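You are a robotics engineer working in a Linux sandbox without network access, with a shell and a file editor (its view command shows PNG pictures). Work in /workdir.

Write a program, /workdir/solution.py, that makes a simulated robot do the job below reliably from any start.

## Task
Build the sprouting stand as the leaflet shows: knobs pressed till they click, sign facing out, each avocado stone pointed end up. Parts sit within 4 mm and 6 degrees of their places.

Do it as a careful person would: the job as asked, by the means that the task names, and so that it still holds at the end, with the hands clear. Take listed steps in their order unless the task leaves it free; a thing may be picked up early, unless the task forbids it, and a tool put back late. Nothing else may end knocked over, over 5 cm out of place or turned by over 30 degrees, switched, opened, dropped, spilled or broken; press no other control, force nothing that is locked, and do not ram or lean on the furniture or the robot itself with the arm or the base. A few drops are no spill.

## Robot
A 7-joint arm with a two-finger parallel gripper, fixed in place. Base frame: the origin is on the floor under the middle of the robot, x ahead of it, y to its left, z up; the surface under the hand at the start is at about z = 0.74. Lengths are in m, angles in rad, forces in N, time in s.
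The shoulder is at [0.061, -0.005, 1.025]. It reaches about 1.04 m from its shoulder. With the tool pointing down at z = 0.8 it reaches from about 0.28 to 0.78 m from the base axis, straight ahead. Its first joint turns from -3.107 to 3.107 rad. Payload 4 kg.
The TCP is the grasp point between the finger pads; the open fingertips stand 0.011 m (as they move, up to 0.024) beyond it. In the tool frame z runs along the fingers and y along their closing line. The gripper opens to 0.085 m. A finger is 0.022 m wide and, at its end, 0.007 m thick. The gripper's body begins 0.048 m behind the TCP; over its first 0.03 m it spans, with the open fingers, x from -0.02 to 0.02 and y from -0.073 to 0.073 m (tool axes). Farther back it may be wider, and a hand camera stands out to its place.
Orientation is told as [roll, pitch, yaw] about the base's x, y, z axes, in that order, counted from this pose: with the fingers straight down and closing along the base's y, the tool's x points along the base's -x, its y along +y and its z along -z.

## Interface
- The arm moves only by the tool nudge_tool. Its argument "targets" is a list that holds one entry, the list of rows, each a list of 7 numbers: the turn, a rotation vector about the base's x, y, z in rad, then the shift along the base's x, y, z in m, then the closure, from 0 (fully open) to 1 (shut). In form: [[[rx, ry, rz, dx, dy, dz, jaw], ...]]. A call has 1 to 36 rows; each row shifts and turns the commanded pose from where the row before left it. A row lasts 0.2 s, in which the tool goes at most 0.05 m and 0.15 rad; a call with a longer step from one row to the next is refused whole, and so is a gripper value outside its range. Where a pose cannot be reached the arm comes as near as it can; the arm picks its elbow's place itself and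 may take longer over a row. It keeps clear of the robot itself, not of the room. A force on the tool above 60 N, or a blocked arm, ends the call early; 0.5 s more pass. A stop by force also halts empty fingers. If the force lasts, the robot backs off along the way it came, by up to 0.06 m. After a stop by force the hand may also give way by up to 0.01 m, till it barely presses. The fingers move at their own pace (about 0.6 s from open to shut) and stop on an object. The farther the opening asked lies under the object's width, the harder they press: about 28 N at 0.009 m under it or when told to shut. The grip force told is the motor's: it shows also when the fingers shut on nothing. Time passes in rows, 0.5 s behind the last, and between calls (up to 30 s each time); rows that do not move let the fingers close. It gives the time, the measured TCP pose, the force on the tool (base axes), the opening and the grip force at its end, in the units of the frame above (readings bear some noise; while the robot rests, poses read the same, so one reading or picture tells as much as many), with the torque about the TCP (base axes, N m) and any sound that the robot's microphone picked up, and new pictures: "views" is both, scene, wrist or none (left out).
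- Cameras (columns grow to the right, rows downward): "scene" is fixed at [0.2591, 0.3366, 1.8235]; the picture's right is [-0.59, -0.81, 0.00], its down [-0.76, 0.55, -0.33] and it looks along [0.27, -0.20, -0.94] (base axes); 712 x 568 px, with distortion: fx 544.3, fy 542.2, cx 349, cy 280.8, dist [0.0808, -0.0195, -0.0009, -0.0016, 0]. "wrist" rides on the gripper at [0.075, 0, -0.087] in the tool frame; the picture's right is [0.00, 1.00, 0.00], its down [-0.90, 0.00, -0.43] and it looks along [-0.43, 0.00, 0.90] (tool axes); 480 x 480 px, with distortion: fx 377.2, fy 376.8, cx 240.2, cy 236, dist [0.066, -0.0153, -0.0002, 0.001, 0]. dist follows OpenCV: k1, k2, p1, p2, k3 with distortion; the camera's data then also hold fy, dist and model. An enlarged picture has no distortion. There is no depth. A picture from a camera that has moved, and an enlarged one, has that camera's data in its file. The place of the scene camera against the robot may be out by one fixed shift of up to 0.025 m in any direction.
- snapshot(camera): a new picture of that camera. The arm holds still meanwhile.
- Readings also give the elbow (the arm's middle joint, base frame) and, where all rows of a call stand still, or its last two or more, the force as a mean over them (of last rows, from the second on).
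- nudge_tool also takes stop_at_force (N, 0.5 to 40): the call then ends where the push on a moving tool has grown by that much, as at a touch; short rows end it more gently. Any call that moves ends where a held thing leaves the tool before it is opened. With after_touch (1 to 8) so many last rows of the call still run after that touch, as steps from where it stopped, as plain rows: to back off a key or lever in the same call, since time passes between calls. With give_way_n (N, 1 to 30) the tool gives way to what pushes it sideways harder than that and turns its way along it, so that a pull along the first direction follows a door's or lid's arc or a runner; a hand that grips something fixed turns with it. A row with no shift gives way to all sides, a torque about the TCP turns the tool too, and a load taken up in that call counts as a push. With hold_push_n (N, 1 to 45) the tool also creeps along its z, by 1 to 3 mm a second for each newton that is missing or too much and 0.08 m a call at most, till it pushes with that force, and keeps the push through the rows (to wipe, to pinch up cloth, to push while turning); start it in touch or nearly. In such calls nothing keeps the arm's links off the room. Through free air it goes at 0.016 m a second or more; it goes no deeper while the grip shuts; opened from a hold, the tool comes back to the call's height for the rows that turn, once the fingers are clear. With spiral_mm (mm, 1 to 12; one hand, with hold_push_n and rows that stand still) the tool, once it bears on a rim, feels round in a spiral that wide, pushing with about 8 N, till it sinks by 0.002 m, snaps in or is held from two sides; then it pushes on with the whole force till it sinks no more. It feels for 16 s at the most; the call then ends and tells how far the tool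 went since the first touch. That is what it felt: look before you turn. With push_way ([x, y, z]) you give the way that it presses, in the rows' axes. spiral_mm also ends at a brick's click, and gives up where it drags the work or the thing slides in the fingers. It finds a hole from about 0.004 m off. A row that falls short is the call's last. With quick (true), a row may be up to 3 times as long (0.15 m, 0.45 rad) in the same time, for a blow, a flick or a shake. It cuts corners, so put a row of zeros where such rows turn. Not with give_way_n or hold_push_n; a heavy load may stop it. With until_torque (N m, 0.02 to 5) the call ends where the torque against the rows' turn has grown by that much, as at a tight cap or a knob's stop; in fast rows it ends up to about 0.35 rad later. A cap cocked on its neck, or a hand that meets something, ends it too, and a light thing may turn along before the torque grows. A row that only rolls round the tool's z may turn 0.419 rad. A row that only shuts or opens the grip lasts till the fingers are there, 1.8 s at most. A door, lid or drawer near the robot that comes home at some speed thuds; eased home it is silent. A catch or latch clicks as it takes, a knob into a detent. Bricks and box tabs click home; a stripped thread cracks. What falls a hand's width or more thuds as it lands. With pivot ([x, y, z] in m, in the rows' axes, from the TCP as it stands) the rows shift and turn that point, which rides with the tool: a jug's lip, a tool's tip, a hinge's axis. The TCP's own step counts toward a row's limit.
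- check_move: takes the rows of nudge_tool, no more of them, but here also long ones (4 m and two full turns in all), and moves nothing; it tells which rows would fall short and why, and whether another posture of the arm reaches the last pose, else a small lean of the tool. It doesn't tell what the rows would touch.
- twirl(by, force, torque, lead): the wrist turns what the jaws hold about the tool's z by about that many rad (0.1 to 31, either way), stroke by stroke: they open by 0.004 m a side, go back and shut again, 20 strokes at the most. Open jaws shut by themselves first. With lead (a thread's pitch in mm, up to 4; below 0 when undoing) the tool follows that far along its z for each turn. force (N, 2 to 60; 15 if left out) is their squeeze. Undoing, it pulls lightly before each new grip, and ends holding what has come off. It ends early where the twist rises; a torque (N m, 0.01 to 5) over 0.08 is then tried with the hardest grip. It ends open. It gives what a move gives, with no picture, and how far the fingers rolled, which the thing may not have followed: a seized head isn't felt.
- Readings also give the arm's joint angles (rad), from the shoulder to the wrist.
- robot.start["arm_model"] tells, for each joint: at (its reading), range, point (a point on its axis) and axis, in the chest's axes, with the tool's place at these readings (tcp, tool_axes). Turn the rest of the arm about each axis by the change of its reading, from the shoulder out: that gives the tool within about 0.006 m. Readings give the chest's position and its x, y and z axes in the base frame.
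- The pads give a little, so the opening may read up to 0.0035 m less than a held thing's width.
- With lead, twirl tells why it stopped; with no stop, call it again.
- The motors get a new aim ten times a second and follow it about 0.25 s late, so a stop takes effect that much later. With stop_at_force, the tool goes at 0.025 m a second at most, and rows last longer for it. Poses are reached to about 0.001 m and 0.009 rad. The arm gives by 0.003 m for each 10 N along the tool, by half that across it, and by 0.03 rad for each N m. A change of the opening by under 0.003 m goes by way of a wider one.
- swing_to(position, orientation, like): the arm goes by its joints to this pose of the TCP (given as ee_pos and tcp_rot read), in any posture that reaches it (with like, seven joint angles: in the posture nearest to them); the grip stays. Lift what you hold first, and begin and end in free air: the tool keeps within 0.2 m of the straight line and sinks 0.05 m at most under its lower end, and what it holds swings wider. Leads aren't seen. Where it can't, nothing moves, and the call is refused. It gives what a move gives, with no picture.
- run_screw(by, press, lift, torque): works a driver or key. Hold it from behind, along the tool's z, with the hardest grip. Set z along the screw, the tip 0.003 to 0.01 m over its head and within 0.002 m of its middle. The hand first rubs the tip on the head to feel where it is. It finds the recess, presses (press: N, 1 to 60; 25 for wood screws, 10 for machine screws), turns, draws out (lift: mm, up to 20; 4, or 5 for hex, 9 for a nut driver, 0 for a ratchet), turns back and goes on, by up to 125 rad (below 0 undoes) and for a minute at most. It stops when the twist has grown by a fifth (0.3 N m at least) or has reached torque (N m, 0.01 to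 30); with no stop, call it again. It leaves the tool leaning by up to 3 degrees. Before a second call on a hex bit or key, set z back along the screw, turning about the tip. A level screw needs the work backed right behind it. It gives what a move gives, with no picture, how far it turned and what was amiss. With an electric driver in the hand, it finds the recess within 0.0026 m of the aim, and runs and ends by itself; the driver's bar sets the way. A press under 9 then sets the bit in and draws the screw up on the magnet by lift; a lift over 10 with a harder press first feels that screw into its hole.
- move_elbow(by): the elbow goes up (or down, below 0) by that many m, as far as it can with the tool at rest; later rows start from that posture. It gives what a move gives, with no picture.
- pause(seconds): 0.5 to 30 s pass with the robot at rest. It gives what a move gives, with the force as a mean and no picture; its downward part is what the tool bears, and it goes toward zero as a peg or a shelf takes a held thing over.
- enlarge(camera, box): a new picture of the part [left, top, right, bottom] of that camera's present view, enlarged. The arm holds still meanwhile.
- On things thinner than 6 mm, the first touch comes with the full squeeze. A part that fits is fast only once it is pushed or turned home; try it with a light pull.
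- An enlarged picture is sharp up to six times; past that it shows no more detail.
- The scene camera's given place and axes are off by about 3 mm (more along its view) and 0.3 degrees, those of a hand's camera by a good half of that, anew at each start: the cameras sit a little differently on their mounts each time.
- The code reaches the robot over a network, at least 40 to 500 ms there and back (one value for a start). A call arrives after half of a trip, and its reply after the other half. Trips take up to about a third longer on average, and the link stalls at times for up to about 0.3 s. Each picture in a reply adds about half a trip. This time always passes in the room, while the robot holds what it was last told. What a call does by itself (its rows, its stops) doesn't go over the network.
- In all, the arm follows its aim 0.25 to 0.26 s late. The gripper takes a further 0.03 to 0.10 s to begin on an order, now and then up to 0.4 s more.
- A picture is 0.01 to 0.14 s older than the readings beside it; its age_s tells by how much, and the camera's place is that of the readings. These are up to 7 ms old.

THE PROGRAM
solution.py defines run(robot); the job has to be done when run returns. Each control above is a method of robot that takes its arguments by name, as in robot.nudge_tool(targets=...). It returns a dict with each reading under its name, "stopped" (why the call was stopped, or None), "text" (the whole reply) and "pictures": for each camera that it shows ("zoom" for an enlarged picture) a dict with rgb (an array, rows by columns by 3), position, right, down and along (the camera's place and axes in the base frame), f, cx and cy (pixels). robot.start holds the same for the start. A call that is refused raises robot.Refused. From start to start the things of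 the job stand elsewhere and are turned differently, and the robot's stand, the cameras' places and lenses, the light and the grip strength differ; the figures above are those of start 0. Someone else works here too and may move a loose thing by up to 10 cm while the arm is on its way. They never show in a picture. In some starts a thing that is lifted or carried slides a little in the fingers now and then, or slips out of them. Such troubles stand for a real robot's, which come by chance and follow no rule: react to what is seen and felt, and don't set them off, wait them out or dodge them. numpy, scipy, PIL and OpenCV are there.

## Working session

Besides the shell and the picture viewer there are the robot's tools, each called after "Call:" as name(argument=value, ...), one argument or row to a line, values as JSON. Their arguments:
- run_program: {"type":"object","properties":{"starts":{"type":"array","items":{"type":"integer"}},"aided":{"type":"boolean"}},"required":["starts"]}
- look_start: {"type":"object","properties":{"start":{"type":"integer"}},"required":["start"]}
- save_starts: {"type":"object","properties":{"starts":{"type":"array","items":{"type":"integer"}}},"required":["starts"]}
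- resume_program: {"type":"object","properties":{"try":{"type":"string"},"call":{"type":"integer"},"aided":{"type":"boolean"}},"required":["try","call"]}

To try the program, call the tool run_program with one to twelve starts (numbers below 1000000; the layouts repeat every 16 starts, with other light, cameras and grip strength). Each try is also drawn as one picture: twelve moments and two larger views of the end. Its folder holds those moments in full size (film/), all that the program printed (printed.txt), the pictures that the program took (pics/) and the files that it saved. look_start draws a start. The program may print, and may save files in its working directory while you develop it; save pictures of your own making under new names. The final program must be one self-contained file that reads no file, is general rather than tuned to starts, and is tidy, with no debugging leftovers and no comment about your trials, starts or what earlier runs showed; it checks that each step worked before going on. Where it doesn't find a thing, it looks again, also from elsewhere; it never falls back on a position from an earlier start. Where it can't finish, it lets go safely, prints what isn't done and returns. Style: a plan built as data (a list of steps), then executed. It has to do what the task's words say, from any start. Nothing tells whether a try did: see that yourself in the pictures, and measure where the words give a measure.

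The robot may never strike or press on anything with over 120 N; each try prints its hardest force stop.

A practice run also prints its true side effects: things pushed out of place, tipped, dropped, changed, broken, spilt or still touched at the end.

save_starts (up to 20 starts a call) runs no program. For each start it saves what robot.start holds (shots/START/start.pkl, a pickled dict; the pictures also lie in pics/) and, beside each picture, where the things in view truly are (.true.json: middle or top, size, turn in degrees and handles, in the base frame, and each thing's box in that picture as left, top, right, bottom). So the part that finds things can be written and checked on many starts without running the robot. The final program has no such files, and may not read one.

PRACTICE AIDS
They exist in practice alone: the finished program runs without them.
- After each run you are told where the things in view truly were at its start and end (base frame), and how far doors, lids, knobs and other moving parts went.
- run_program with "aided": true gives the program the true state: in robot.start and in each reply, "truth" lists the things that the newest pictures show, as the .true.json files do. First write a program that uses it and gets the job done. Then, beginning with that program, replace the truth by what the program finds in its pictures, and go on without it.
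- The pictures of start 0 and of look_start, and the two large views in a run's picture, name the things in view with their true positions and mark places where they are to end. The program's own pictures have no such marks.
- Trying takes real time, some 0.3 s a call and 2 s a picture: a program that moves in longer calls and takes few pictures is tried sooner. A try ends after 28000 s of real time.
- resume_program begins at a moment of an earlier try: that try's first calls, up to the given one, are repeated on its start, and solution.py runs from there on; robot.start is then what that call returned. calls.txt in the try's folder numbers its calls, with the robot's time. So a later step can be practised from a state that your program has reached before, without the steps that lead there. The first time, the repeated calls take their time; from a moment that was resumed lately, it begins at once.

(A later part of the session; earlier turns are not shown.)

View /tmp/a127.png

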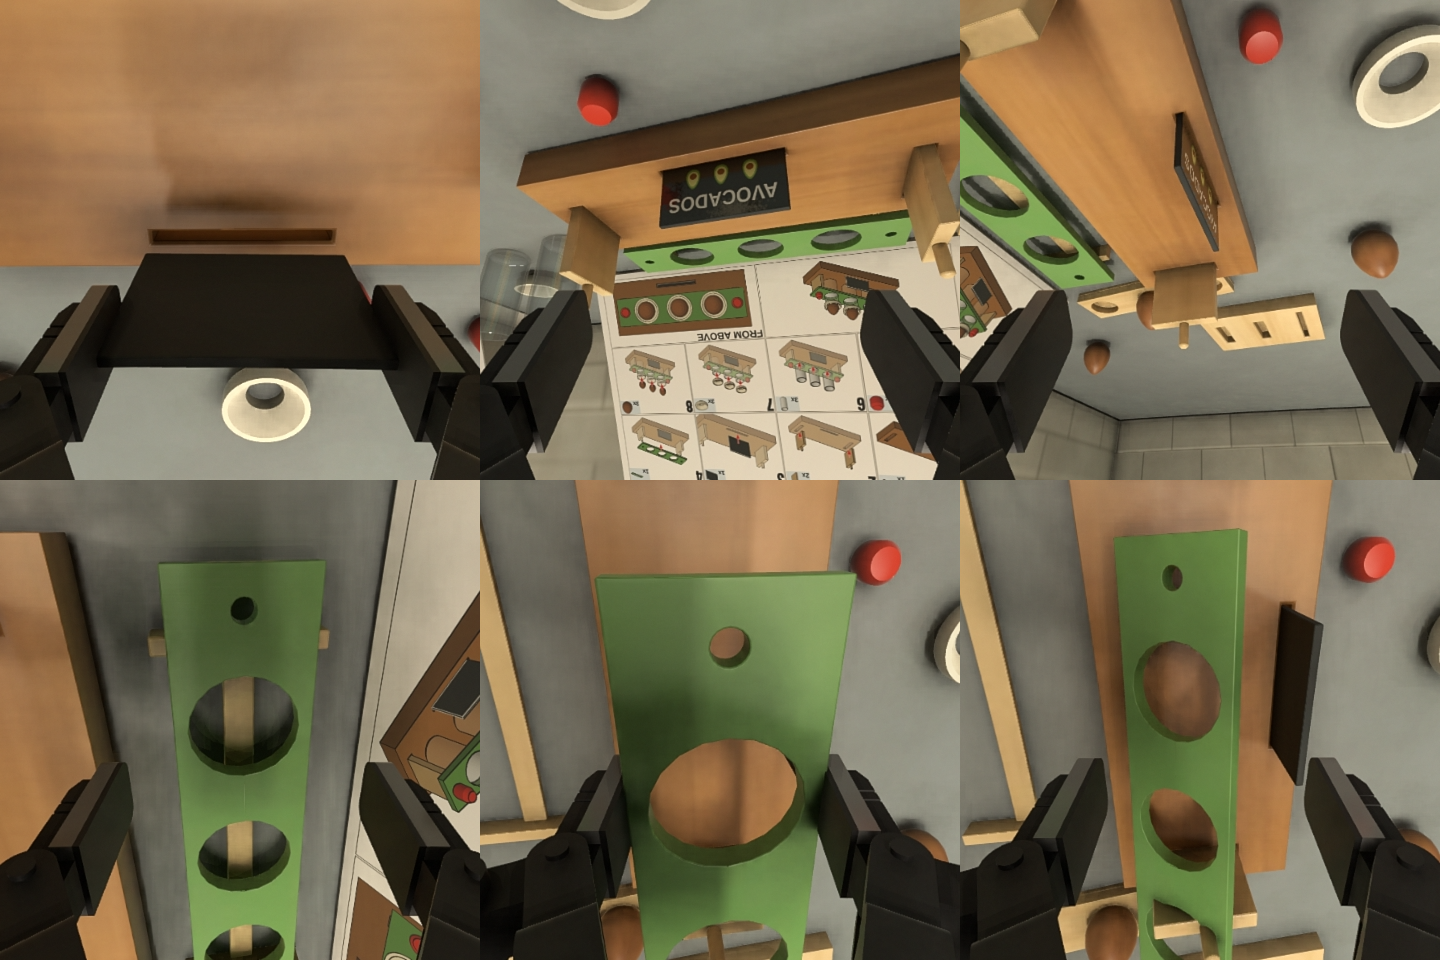

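```bash
cd /workdir; sed -n 1,80p dev/lib.py; cat src/e_fit.py; cat src/j_eyes.py
```

```text
import glob,pickle,sys,os,time
_src=''.join(open(f).read() for f in sorted(glob.glob('/workdir/src/*.py')))
open('/workdir/dev/_all.py','w').write(_src) if not os.path.exists('/workdir/dev/_all.py') or open('/workdir/dev/_all.py').read()!=_src else None
sys.path.insert(0,'/workdir/dev')
from _all import *
import _all
from mont import mont
np.set_printoptions(precision=2,suppress=True,linewidth=170)
class Run:
    def __init__(s,pat):
        s.d=sorted(glob.glob('/workdir/runs/'+pat))[-1]; L=pickle.load(open(s.d+'/log.pkl','rb'))
        s.log,s.notes,s.out=L['log'],L['notes'],L['out']; s.camera=Camera(); s.cache={}
        s.files=dict(zip([n for n,e in enumerate(s.log) if n and e['pictures']],[f for f in sorted(glob.glob(s.d+'/pics/*.png'),key=lambda f:int(f.split('/')[-1].split('_')[0])) if '/000_' not in f]))
    def state(s,n):
        while 'ee_pos' not in s.log[n]: n-=1
        e=s.log[n]; return pose(e['ee_pos'],Rotation.from_euler('xyz',e['tcp_rot']).as_matrix()@FINGERS_DOWN),e['grip_width']
    def picture(s,n):
        k,p=list(s.log[n]['pictures'].items())[-1]
        return dict(p,rgb=cv2.imread(s.files[n])[...,::-1].copy())
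    def view(s,n):
        if n not in s.cache: s.cache[n]=View(s.camera,s.picture(n),*s.state(n)); s.cache[n].n=n
        return s.cache[n]
    def tagged(s,tag): return [n for t,n in s.notes if t==tag]
    def truth(s,ns,kind):
        res=[]
        for n in np.atleast_1d(ns):
            for t in s.log[n].get('truth') or []:
                if t['name'].endswith(kind) and all(length(np.array(t['centre'])-r['centre'])>.01 for r in res): res.append(t)
        return res
def tpose(t): return pose([*t['centre'][:2],t['centre'][2]-t['size'][2]/2],about_z(t['yaw']*DEG))
def draw(view,items,box=None,scale=3,mask=False,gain=1):
    """items: (kind,pose)"""
    im=np.clip(view.rgb[...,::-1]*gain,0,255).astype(np.uint8).copy()
    if mask: im[~view.free]=im[~view.free]//2+np.array([80,0,80],np.uint8)
    P=[]
    for k,T in items:
        sh=SHAPES[k] if isinstance(k,str) else k
        p,_=sh.edges(apply(inverse(T),view.eye[:3,3]),view.pixel_size(T[:3,3])*4); P.append(view.project(apply(T,p)))
    if box is None:
        u=P[0]; c=(u.min(0)+u.max(0))/2; h=max(np.ptp(u,axis=0).max()/2*1.25,25); box=(c[0]-h,c[1]-h,c[0]+h,c[1]+h); scale=scale*80/h
    M=np.array([[scale,0,-box[0]*scale],[0,scale,-box[1]*scale]],float)
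    o=cv2.warpAffine(im,M,(int(round((box[2]-box[0])*scale)),int(round((box[3]-box[1])*scale))),flags=cv2.INTER_CUBIC)
    for u in P:
        for x,y in u@M[:,:2].T+M[:,2]:
            if abs(x)<1e4 and abs(y)<1e4: cv2.circle(o,(int(x*8),int(y*8)),8,(255,0,255),-1,cv2.LINE_AA,3)
    cv2.putText(o,str(getattr(view,'n','')),(3,14),0,.5,(0,255,255),1)
    return o
RUNS=['010_start%d'%n for n in range(16,28)]
def calibrated(pat):
    r=Run(pat); ns=r.tagged('survey')+r.tagged('cal'); r.camera.balance([r.view(n) for n in r.tagged('survey')])
    r.base=calibrate(r.camera,Part('base',tpose(r.truth(ns,'base')[0])),[r.view(n) for n in ns]); return r
def true_world(r,clutter=True):
    ns=r.tagged('survey'); V=[r.view(n) for n in ns]; w=World(); w.table=r.base.place[2,3]; w.area=table_area(V,w.table)
    w.parts=[r.base]+[Part(k,tpose(t)) for k in SHAPES if k not in('base','rack') for t in r.truth([0]+ns,k)]
    b=min(w.of('board'),key=lambda p:p.middle[0]); T=b.place@pose([-.0017,0,-.005]); w.parts.append(Part('rack',T))
    d=w.of('deck')[0]; d.place=search('deck',V,w,[],0,w.around(d.middle,.02))[0][1].place
    if clutter: w.map_clutter(V+[r.view(n) for n in r.tagged('cal')])
    return w
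def show_map(w,s=2):
    c=cv2.applyColorMap((np.sqrt(w.clutter/.3).clip(0,1)*255).astype(np.uint8),cv2.COLORMAP_JET); c[w.clutter==0]=40; c[w.heights(w.parts)>0]=255
    return cv2.resize(c[::-1,::-1],None,fx=s,fy=s,interpolation=0)
class FakeRobot:
    def __init__(s,start): s.start=start
def restore(r,n,name=None):
    """Builder with the state of the last note at or before call n"""
    note=[x for x in r.notes if x[1]<=n and (name is None or x[0]==name)][-1]; st=note[2]
    b=Builder(FakeRobot(r.log[0])); w=b.world; w.table,w.area=st['table'],st['area']
    w.parts=[Part(k,p.copy(),None if i is None else PLAN[i]) for k,p,i in st['parts']]
    r.camera.mount,r.camera.grey=st['mount'].copy(),st['grey']; b.eyes.camera=r.camera
    b.pilot.load=st['load'] and Part(st['load'][0],st['load'][1].copy())
    b.arm.tool,b.arm.opening=r.state(note[1]); b.arm.aim=b.arm.tool.copy()
    return b
def shots(r,a=0,b=1e9): return [n for n in r.files if a<=n<=b]
def nearest_truth(r,n,part):
    for m in range(n,max(n-3,-1),-1):
        c=[t for t in r.log[m].get('truth') or [] if t['name'].endswith(part.kind)]
        if c: return min(c,key=lambda t:length(part.middle-t['centre']))


# ---------------------------------------------------------------- fitting shapes to pictures

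@dataclass(eq=False)
class Part:
    kind: str
    place: np.ndarray
    step: "Step" = None

    @property
    def shape(self):
        return SHAPES[self.kind]

    @property
    def middle(self):
        return apply(self.place, self.shape.middle)

    @property
    def hull(self):
        return apply(self.place, self.shape.hull)

    @property
    def top(self):
        return self.hull[:, 2].max()

    @property
    def axis(self):
        return self.place[:3, 2]

    def distance(self, points):
        return self.shape.distance(apply(inverse(self.place), points))

    def moved(self, change):
        """This part shifted by change[:3] and turned about its middle by change[3:]."""
        rotation = turn(change[3:]) @ self.place[:3, :3]
        return Part(self.kind, pose(self.middle + change[:3] - rotation @ self.shape.middle, rotation))


def freedom(shifts, turns, axes=np.eye(3)):
    """The motions that a fit may make, one standard deviation each: mm along and degrees about these axes."""
    return block_diag(axes * np.multiply(shifts, MM), axes * np.multiply(turns, DEG))


ON_TABLE = freedom((6, 6, 0), (0, 0, 5))
UPRIGHT = freedom((6, 6, 3), (0, 0, 5))
LOOSE = freedom((6, 6, 6), (8, 8, 8))


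def in_sight(points, eye, others):
    """Which of the points none of the parts hides from the eye."""
    seen = np.ones(len(points), bool)
    for other in others:
        if seen.any():
            into = inverse(other.place)
            seen[seen] = ~other.shape.hides(apply(into, points[seen]), apply(into, eye[:3, 3]))
    return seen


def unhidden(points, view, others):
    """Which of the points the view shows, past the hand and past the other parts."""
    seen = view.shows(points)
    seen[seen] = in_sight(points[seen], view.eye, others)
    return seen


def outline(part, view, others=(), spacing=4):
    """The part's edges that the view shows: points in the room, and the edges' normals in the picture."""
    spacing = min(spacing * view.pixel_size(part.middle), max(part.shape.radius / 5, 2 * MM))
    points, tangents = part.shape.edges(apply(inverse(part.place), view.eye[:3, 3]), spacing)
    points, tangents = apply(part.place, points), tangents @ part.place[:3, :3].T
    way = (view.project(points + spacing * tangents) - view.project(points))
    seen = np.linalg.norm(way, axis=1) > 0.3 * spacing / view.pixel_size(part.middle)
    seen[seen] = unhidden(points[seen], view, others)
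    return points[seen], unit(way[seen])[:, ::-1] * [1, -1]


def outlines(group, view, others):
    """The outline of a group of parts."""
    return map(np.concatenate, zip(*(outline(part, view, [p for p in (*group, *others) if p is not part]) for part in group)))


def edges_across(view, points, normals, reach):
    """All edges within reach along each point's normal: offsets in pixels, contrasts, and strengths (0 to 1)."""
    offsets = np.arange(-np.ceil(2 * reach), np.ceil(2 * reach) + 1) / 2
    contrast = view.contrast(view.project(points), normals, offsets)
    before, here, after = contrast[:, :-2], contrast[:, 1:-1], contrast[:, 2:]
    between = np.clip(0.25 * (before - after) / np.minimum(before - 2 * here + after, -1e-9), -0.25, 0.25)
    return offsets[1:-1] + between, here, (here > before) * (here >= after) * here ** 2 / (here ** 2 + FAINT ** 2)


def nearest_edges(view, points, normals, reach):
    """For each point, the offset and the strength of the likeliest edge."""
    offsets, contrasts, strengths = edges_across(view, points, normals, reach)
    best = np.arange(len(points)), (strengths * contrasts ** 0.25 * np.exp(-(offsets / reach) ** 2)).argmax(axis=1)
    return offsets[best], strengths[best]


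def edge_terms(group, view, others, reach):
    """Misses in pixels, their weights, and how they change with the group's pose and with the camera's."""
    points, normals = outlines(group, view, others)
    if len(points) < 3:
        return np.zeros(0), np.zeros(0), np.zeros((0, 12))
    misses, weights = nearest_edges(view, points, normals, reach)
    eye = view.eye
    local = (points - eye[:3, 3]) @ eye[:3, :3]
    slope = normals * view.focal / local[:, 2:]
    slope = np.c_[slope, -np.sum(slope * local[:, :2], axis=1) / local[:, 2]]
    pull = slope @ eye[:3, :3].T
    return misses, weights, np.c_[pull, np.cross(points - group[0].middle, pull), -slope, -np.cross(local, slope)]


def settle(misses, weights, slopes, so_far, scale):
    """The robust least-squares step, for unknowns that each have a prior of one standard deviation."""
    step = np.zeros(len(so_far))
    for spread in scale * np.array([4, 2, 1.4, 1, 1]):
        weighted = slopes.T * weights / (1 + ((misses - slopes @ step) / spread) ** 2) ** 2
        step = np.linalg.solve(weighted @ slopes + np.eye(len(step)), weighted @ misses - so_far)
    return step


def carried(riders, before, after):
    """The parts that ride on one that goes from before to after."""
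    return [Part(rider.kind, after.place @ inverse(before.place) @ rider.place) for rider in riders]


def fit(part, views, motions, others=(), reaches=(5, 3, 2, 1.5), riders=()):
    """The part moved so that its edges, and those of the parts that ride on it, lie on those of the pictures."""
    so_far, fitted = np.zeros(motions.shape[1]), part
    for reach in reaches if views else ():
        group = [fitted, *carried(riders, part, fitted)]
        misses, weights, slopes = map(np.concatenate, zip(*(edge_terms(group, v, others, reach) for v in views)))
        so_far += settle(misses, weights, slopes[:, :6] @ motions, so_far, 0.25 + 0.3 * reach)
        fitted = part.moved(motions @ so_far)
    return fitted


def support(part, views, others=(), unseen=0.0, riders=()):
    """The share of the part's edges that the pictures show, less chance hits; unseen if they hardly show its place."""
    total, count = 0.0, 0
    for view in views:
        points, normals = outlines([part, *riders], view, others)
        if len(points):
            offsets, _, strengths = edges_across(view, points, normals, 7)
            pixels = view.project(points)
            shares = 1 / KDTree(pixels).query_ball_point(pixels, 2, return_length=True)  # edges in line count once
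            hits = [(strengths * np.exp(-((offsets - shift) / 1.2) ** 2)).max(axis=1) @ shares for shift in (0, -4.5, 4.5)]
            total, count = total + hits[0] - 0.4 * (hits[1] + hits[2]), count + shares.sum()
    return total / (count + 4) if count >= 15 else unseen


def calibrate(camera, base, views):
    """Fits the camera's place on the tool and the base together, allowing for noisy readings; returns the base."""
    views = [view for view in views if len(outline(base, view)[0]) > 100]
    shared = block_diag(freedom((6, 6, 1), (0, 0, 3)), freedom((2, 2, 2), (0.25, 0.25, 0.25)))
    noise = freedom((0.15, 0.15, 0.15), (0.04, 0.04, 0.04))
    so_far, fitted, mount = np.zeros(12 + 6 * len(views)), base, camera.mount
    for reach in (10, 8, 6, 4, 3, 2, 2, 2):
        misses, weights, slopes = zip(*(edge_terms([fitted], view, (), reach) for view in views))
        own = block_diag(*(slope[:, 6:] @ noise for slope in slopes))
        so_far += settle(np.concatenate(misses) - own @ so_far[12:], np.concatenate(weights),
                         np.c_[np.vstack(slopes) @ shared, own], so_far, 0.25 + 0.3 * reach)
        change = shared @ so_far[:12]
        fitted, camera.mount = base.moved(change[:6]), mount @ pose(change[6:9], turn(change[9:]))
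    return fitted


# ---------------------------------------------------------------- looking

KIT = {"base": 1, "deck": 1, "rack": 1, "sign": 1, "board": 2, "collar": 3, "stone": 3, "knob": 2, "beaker": 3}
SURE = {"base": 0.38, "deck": 0.38, "rack": 0.4, "sign": 0.3, "board": 0.37, "collar": 0.3, "stone": 0.33,
        "knob": 0.38, "beaker": 0.27}
ROUNDS = [  # rings of (the TCP's distance from the shoulder's axis, twist of the hand, bearings)
    [(0.347, 0, (-30, -5, 20, 45, 70)), (0.657, 0, (66, 50, 34, 18, 2, -14))],
    [(0.61, 50, (-22, -4, 14, 32, 50)), (0.47, -50, (78, 56, 34, 12, -10))],
]
SURVEY_LEVEL = 1.076
RACK_SLOTS = [("sign", -50.1, -90), ("board", 1.7, 0), ("board", 51.7, 0)]


def turned_over(place):
    """The four ways in which the sign can fill this place."""
    middle = SHAPES["sign"].middle
    flips = [np.diag(signs) for signs in ((1.0, 1, 1), (-1.0, -1, 1), (1.0, -1, -1), (-1.0, 1, -1))]
    return [place @ pose(middle - flip @ middle, flip) for flip in flips]


def lettering(sign, views, others):
    """How much chalk the pictures show where this sign has its word: 1 plenty, -1 none, 0 not in sight."""
    band = apply(sign.place, np.mgrid[-30:31:1.0, -2.1:-2, 40:48:1.0].reshape(3, -1).T * MM)
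    board = apply(sign.place, np.mgrid[-36:37:4.0, -2.1:-2, 20:56:4.0].reshape(3, -1).T * MM)
    total = weight = 0.0
    for view in views:
        facing = unit(sign.middle - view.eye[:3, 3]) @ sign.place[:3, 1]
        seen = [points[unhidden(points, view, others)] for points in (band, board)]
        if facing > 0.25 and min(len(seen[0]) / len(band), len(seen[1]) / len(board)) > 0.3:
            chalk, ground = (view.logs()[view.cells(view.project(points))][:, 2] for points in seen)
            total += facing * np.clip((chalk.mean() - np.percentile(ground, 20) - 0.25) / 0.15, -1, 1)
            weight += facing
    return total / (weight + 0.1)


def right_way_round(part, views, others):
    """A round part, or the same turned end for end. A beaker's ends differ only by the rings of its foot."""
    def evidence(way):
        if part.kind != "beaker":
            return support(way, views, others)
        return max(support(Part("beaker's foot", shifted(way.place, way.axis * shift * MM)), views, others)
                   for shift in np.arange(-4, 4.5, 0.5))

    return max(part, fit(part.moved(np.r_[0, 0, 0, np.pi * part.place[:3, 0]]), views, LOOSE, others), key=evidence)


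class Eyes:
    """Keeps the world up to date with what the wrist camera shows."""

    def __init__(self, robot, arm, world, pilot):
        self.robot, self.arm, self.world, self.pilot = robot, arm, world, pilot
< truncated lines 296-307 >
...ax(axis=0)) / 2, 0.6 * np.ptp(pixels, axis=0).max()
        box = np.clip([*(middle - half), *(middle + half)], 0, len(view.free))
        picture = self.robot.enlarge(camera="wrist", box=box.round().astype(int).tolist())["pictures"]["zoom"]
        return View(self.camera, picture, view.tool, self.arm.opening)

    def look_over_table(self, rings):
        arm, views = self.arm, []
        poses = [pose([arm.shoulder[0], 0, SURVEY_LEVEL] + about_z(bearing * DEG) @ [radius, 0, 0],
                      tool_axes((180 + bearing + twist) * DEG, 34 * DEG))
                 for radius, twist, bearings in rings for bearing in bearings]
        arm.jaw = 0.0
        if self.world.gaps is not None:
            self.pilot.travel(poses[0])
        for tool in poses:
            if arm.swing(tool):
                break
        for tool in poses:
            arm.glide(*arm.route(arm.aim, tool))
            views.append(self.snap())
        return views

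    def look_around(self, part, count, slants=(30, 45), distance=0.27):
        """Yields pictures of the part from well-spread directions."""
        def likeness(a, b):
            return 2.5 * (a[2] @ b[2]) ** 2 + a[2] @ b[2] + 3 * np.exp(-(angle_between(a[1][:3, 2], b[1][:3, 2]) / 0.5) ** 2)

        options, body, skyline = [], self.pilot.body(), self.pilot.skyline()
        for yaw, slant, side in product(range(0, 360, 15), slants, (-1, 1)):
            axes = tool_axes(yaw * DEG, (17 + side * slant) * DEG)
            sight = axes @ self.camera.mount[:3, :3] @ unit([0, -0.15, 1])
            for away in distance + np.array([0, 0.07, 0.14]):
                tool = pose(part.middle - away * sight - axes @ self.camera.mount[:3, 3], axes)
                if np.isfinite(self.arm.strain(tool)) and self.world.headroom(tool, body, skyline) > 0:
                    seen = in_sight(apply(part.place, part.shape.inside), tool @ self.camera.mount, self.world.but(part))
                    facing = sight @ part.place[:3, 1] if part.kind == "sign" else 0
                    cost = self.arm.strain(tool) + 8 * away - 3 * seen.mean() - 2 * facing
                    options.append((cost, tool, unit(sight[:2])))
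                    break
        taken = []
        for _ in range(count if options else 0):
            taken.append(min(options, key=lambda option: option[0] + sum(likeness(option, old) for old in taken)
                             + 0.02 * len(self.arm.sweep(self.arm.aim, option[1]))))
            self.pilot.travel(taken[-1][1])
            yield self.snap()

    def measure_axis(self, stone):
        """Finds the stone's axis where the planes cross that enlarged pictures show it in; returns the plain pictures."""
        others, views, planes = self.world.but(stone), [], 0.02 * np.eye(3)
        for view in self.look_around(stone, 2, (55, 65), 0.22):
            sight = unit(stone.middle - view.eye[:3, 3])
            side = unit(np.cross(sight, stone.axis))
            motions = freedom((2, 2, 2), (4, 0, 10), np.c_[side, np.cross(sight, side), sight])
            fitted = fit(stone, [view], motions, others, (8, 5, 3, 2, 1.5))
            fitted = fit(fitted, [self.close_up(fitted, view)], motions, others, (8, 6, 4, 3, 2))
            normal = np.cross(sight, fitted.axis)
            planes += np.outer(normal, normal)
            views.append(view)
        stone.place = stone.moved(np.r_[0, 0, 0, turn_of(aligning(stone.axis, np.linalg.solve(planes, stone.axis)))]).place
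        return views

    def get_bearings(self):
        """Finds the base, calibrates the camera on it, and finds the other parts as they are laid out."""
        world = self.world
        for count in (1, 1, 2, 2):
            views = [view for rings in ROUNDS[:count] for view in self.look_over_table(rings)]
            self.camera.balance(views)
            world.area = table_area(views, world.table)
            world.parts = [base for _, base in search("base", views, world, [], 0, world.around())[:1]]
            world.map_clutter(views)
            close = list(self.look_around(world.base, 5, (10, 30), 0.2)) if world.parts else []
            if close and self.calibrate_on_base(views, close):
                self.find_all(views + close, world.around(), True, [])
                self.first_views = [view.shed() for view in views]
                self.first_places = world.heights(world.parts) > 0
                self.open_ground = cv2.erode(world.clutter, disc(0.01)) < 0.03
                return
        raise Trouble("did not find the base")

    def calibrate_on_base(self, views, close):
        """Returns whether the base, the one way round or the other, fits the survey and each close picture."""
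        trials = []
        for place in alike("base", self.world.base.place):
            self.camera.mount = NOMINAL_MOUNT
            base = calibrate(self.camera, Part("base", place), views + close)
            shares = [support(base, group, unseen=0.3) for group in (views, *([view] for view in close))]
            trials.append((np.mean(shares), min(shares), base, self.camera.mount))
        _, least, base, mount = max(trials, key=lambda trial: trial[0])
        good = least > 0.55 * SURE["base"]
        self.camera.mount = mount if good else NOMINAL_MOUNT
        if good:
            self.world.parts, self.world.table = [base], base.place[2, 3]
        return good

    def survey(self, hints):
        """Checks the known parts, and finds the others where the table has changed or else anywhere."""
        world, views = self.world, self.look_over_table(ROUNDS[0])
        self.review(views)
        likely = world.changed(views, self.first_views) & self.open_ground | self.first_places
        self.find_all(views, world.around() if self.at_a_loss else likely, False, hints)

    def find_all(self, views, where, as_laid_out, hints):
        """Finds the missing parts, if need be from more sides, and maps the clutter. Hints are parts that may be there."""
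        self.mirages = []
        for rings in (None, *ROUNDS[1:]):
            views = views + (self.look_over_table(rings) if rings else [])
            self.world.map_clutter(views)
            for kind in KIT:
                self.find(kind, views, where, as_laid_out, hints)
            self.at_a_loss = any(self.missing(kind) for kind in KIT if kind != "rack")
            if not self.at_a_loss:
                break
        self.world.map_clutter(views)

    def review(self, views):
        """Forgets the parts that are no longer where they were."""
        world = self.world
        self.relocate(world.base, views)
        for part in world.but(world.base):
            others = world.but(part)
            if part.step:
                there = part.kind not in ("collar", "stone") or colour_match(part, views, others) > 0.25
            else:
                part.place = fit(part, views, ON_TABLE, others).place
                there = support(part, views, others, unseen=1) > 0.75 * SURE[part.kind]
            if not there:
                world.parts.remove(part)

    def in_rack(self):
        """The parts that the rack's slots may hold."""
        return [Part(kind, rack.place @ pose(np.array([x, 0, 5]) * MM, about_z(yaw * DEG)))
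                for rack in self.world.of("rack") for kind, x, yaw in RACK_SLOTS]

    def missing(self, kind):
        return KIT[kind] - len(self.world.of(kind))

    def find(self, kind, views, where, as_laid_out, hints):
        """Adds the missing parts of this kind; doubtful ones only after a closer look."""
        world, found = self.world, []
        for hint in (*hints, *self.in_rack()) if self.missing(kind) else ():
            if hint.kind == kind:
                hint = fit(hint, views, ON_TABLE if as_laid_out else LOOSE, world.parts)
                found.append((support(hint, views, world.parts) + 0.03, hint))
        for tier in range(1 if kind == "rack" else 3):
            if not self.missing(kind):
                return
            found += search(kind, views, world, world.parts, tier, where)
            plain, looks = as_laid_out and tier == 0, KIT[kind] + 2
            for share, part in sorted(found, key=lambda result: -result[0]):
                if not (self.missing(kind) and looks) or share < (0.5 if plain or tier == 2 else 1.1) * SURE[kind]:
                    break
                if any(overlap(part, other) for other in world.parts + [m for s, m in self.mirages if share < s + 0.08]):
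                    continue
                if kind == "rack" or plain and kind not in ("sign", "deck") and share > SURE[kind]:
                    world.parts.append(part)
                elif not self.examine(part, plain):
                    self.mirages.append((share, part))
                    looks -= 1

    def examine(self, guess, plain):
        """Looks closely at a guess and adds the part that is there; returns whether there is one."""
        world, kind = self.world, guess.kind
        views = list(self.look_around(guess, 2 if plain else 3))
        fitted = fit(guess, views, ON_TABLE if plain and kind != "deck" else LOOSE, world.parts)
        found = [(max(belief(fitted, views, world.parts), support(fitted, views, world.parts) - 0.04), fitted)]
        for tier in range(0 if plain and found[0][0] > SURE[kind] else 3):
            found += [(share - 0.02 * tier, part) for share, part in
                      search(kind, views, world, world.parts, tier, world.around(guess.middle, 0.035))]
        share, part = max(found, key=lambda result: result[0])
        if part.shape.round and not plain:
            part = right_way_round(part, views, world.parts)
        if share > SURE[kind]:
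            world.parts.append(part)
            if kind == "sign":
                self.read_sign(part, views)
        return share > SURE[kind]

    def find_anew(self, part, plain):
        """Replaces what is known of the part by what a close look shows there."""
        self.world.parts.remove(part)
        if not self.examine(part, plain):
            raise Trouble(f"lost sight of the {part.kind}")

    def read_sign(self, sign, views):
        """Turns the sign's frame to where the pictures show its lettering; returns how clearly they do."""
        others = self.world.but(sign)
        readings = [(lettering(Part("sign", place), views, others), place) for place in turned_over(sign.place)]
        reading, sign.place = max(readings, key=lambda option: option[0] + 0.1 * option[1][2, 2])
        return reading

    def relocate(self, part, views, held=()):
        """Fits a loose part, or the base with all that is seated on it; returns whether the pictures bear it out."""
        world, kind = self.world, part.kind
        riders = world.seated if kind == "base" else []
        motions = freedom((5, 5, 2), (2, 2, 4)) if kind == "deck" else UPRIGHT if kind == "stone" else ON_TABLE
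        if any(load.kind == "deck" for load in held):  # it hides all that shows how far the base has slid lengthwise
            motions = freedom((0.2, 6, 0), (0, 0, 5), part.place[:3, :3])
        others = [*world.but(part, *riders), *held]

        def weigh(guess, reaches=(8, 5, 3, 2, 1.5)):
            fitted = fit(guess, views, motions, others, reaches, carried(riders, part, guess))
            hue = 1 if kind == "base" else min(1, 0.6 + colour_match(fitted, views, others))
            return hue * support(fitted, views, others, riders=carried(riders, part, fitted)), fitted

        share, best = weigh(part)
        upright = part.axis[2] > 0.9
        if share < SURE[kind]:
            shifts = np.array([(0, 0, 0), (2, 0, 0), (-2, 0, 0), (0, 2, 0), (0, -2, 0)])
            if part.shape.round and not upright:
                rolled = np.outer(range(-36, 37, 6), unit(np.cross(part.axis, UP)))
                shifts = (shifts + rolled[:, None]).reshape(-1, 3)
            rivals = [weigh(Part(kind, shifted(part.place, shift * MM)), (4, 3, 2, 1.5)) for shift in shifts]
            share, best = max((share, best), *rivals, key=lambda result: result[0])
        if share < SURE[kind] and upright and (kind != "base" or len(views) > 1):
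            reach = 0.13 if share < 0.7 * SURE[kind] else min(part.shape.radius, 0.13)
            for _, guess in search(kind, views, world, others, 0, world.around(part.middle, reach))[:2]:
                ways = [guess.place @ pose(rotation=about_z(yaw)) for yaw in (0, np.pi)]
                rival = weigh(Part(kind, max(ways, key=lambda place: place[:3, 0] @ part.place[:3, 0])))
                if rival[0] > max(share + 0.1, 0.8 * SURE[kind]):
                    share, best = rival
        if share > 0.7 * SURE[kind]:
            for rider, moved in zip(riders, carried(riders, part, best)):
                rider.place = moved.place
            part.place = best.place
        return share > 0.7 * SURE[kind]

    def confirm(self, part):
        """Measures the part from where the hand is, or else from higher up; returns the picture."""
        for rise in (0, 0.08, 0.1):
            if rise:
                self.arm.go(self.arm.within_reach(raised(self.arm.aim, rise)), rest=2)
            view = self.snap()
            if self.relocate(part, [view], self.measure_load(view)):
                return view
        raise Trouble(f"the {part.kind} is not where it was")

    def measure_load(self, view):
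        """Finds how the load lies between the pads; returns it, if there is one, as a part in the room."""
        load = self.pilot.load
        if load is None:
            return []
        before, closing, up = Part(load.kind, view.tool @ load.place), view.tool[:3, 1], way_out(view.tool)
        axes = np.c_[np.cross(closing, up), closing, up]
        roll, twist = {"board": (0, 1.0), "sign": (0, 0.7), "deck": (1.5, 0.2)}.get(load.kind, (0, 0))
        firm = freedom((0.5, 0.3, 0.7), (roll, 0.2, twist), axes)
        fits = [fit(before, [view], firm, (), (4, 3, 2))]

        def merit(part):
            return support(part, [view]) + 0.08 * (part is fits[0])

        for way, slides in ((axes[:, 0], (0,)), (up, (-4, 0, 4)), (view.tool[:3, 2], (-12, -8, -4, 4, 8, 12))):
            fits += [fit(Part(load.kind, shifted(before.place, way * slide * MM)), [view],
                         np.c_[firm, np.r_[way * 3 * MM, 0, 0, 0]], (), (8, 5, 3, 2)) for slide in slides]
        doubtful = max(map(merit, fits)) < SURE[load.kind] + 0.08
        pads = pose([0, 0, fingertip(self.arm.opening) - 0.008])
        for pitch in (-4, 0, 4) if load.kind == "deck" else range(-15, 16, 5) if doubtful else ():
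            pivoted = view.tool @ pads @ pose(rotation=about_y(pitch * DEG)) @ inverse(pads) @ load.place
            fits.append(fit(Part(load.kind, pivoted), [view], freedom((1, 0.3, 3), (roll, 2, twist), axes), (), (10, 6, 4, 2.5)))
        held = max(fits, key=merit)
        held = held if merit(held) > 0.85 * SURE[load.kind] else before
        load.place = inverse(view.tool) @ held.place
        return [held]
```

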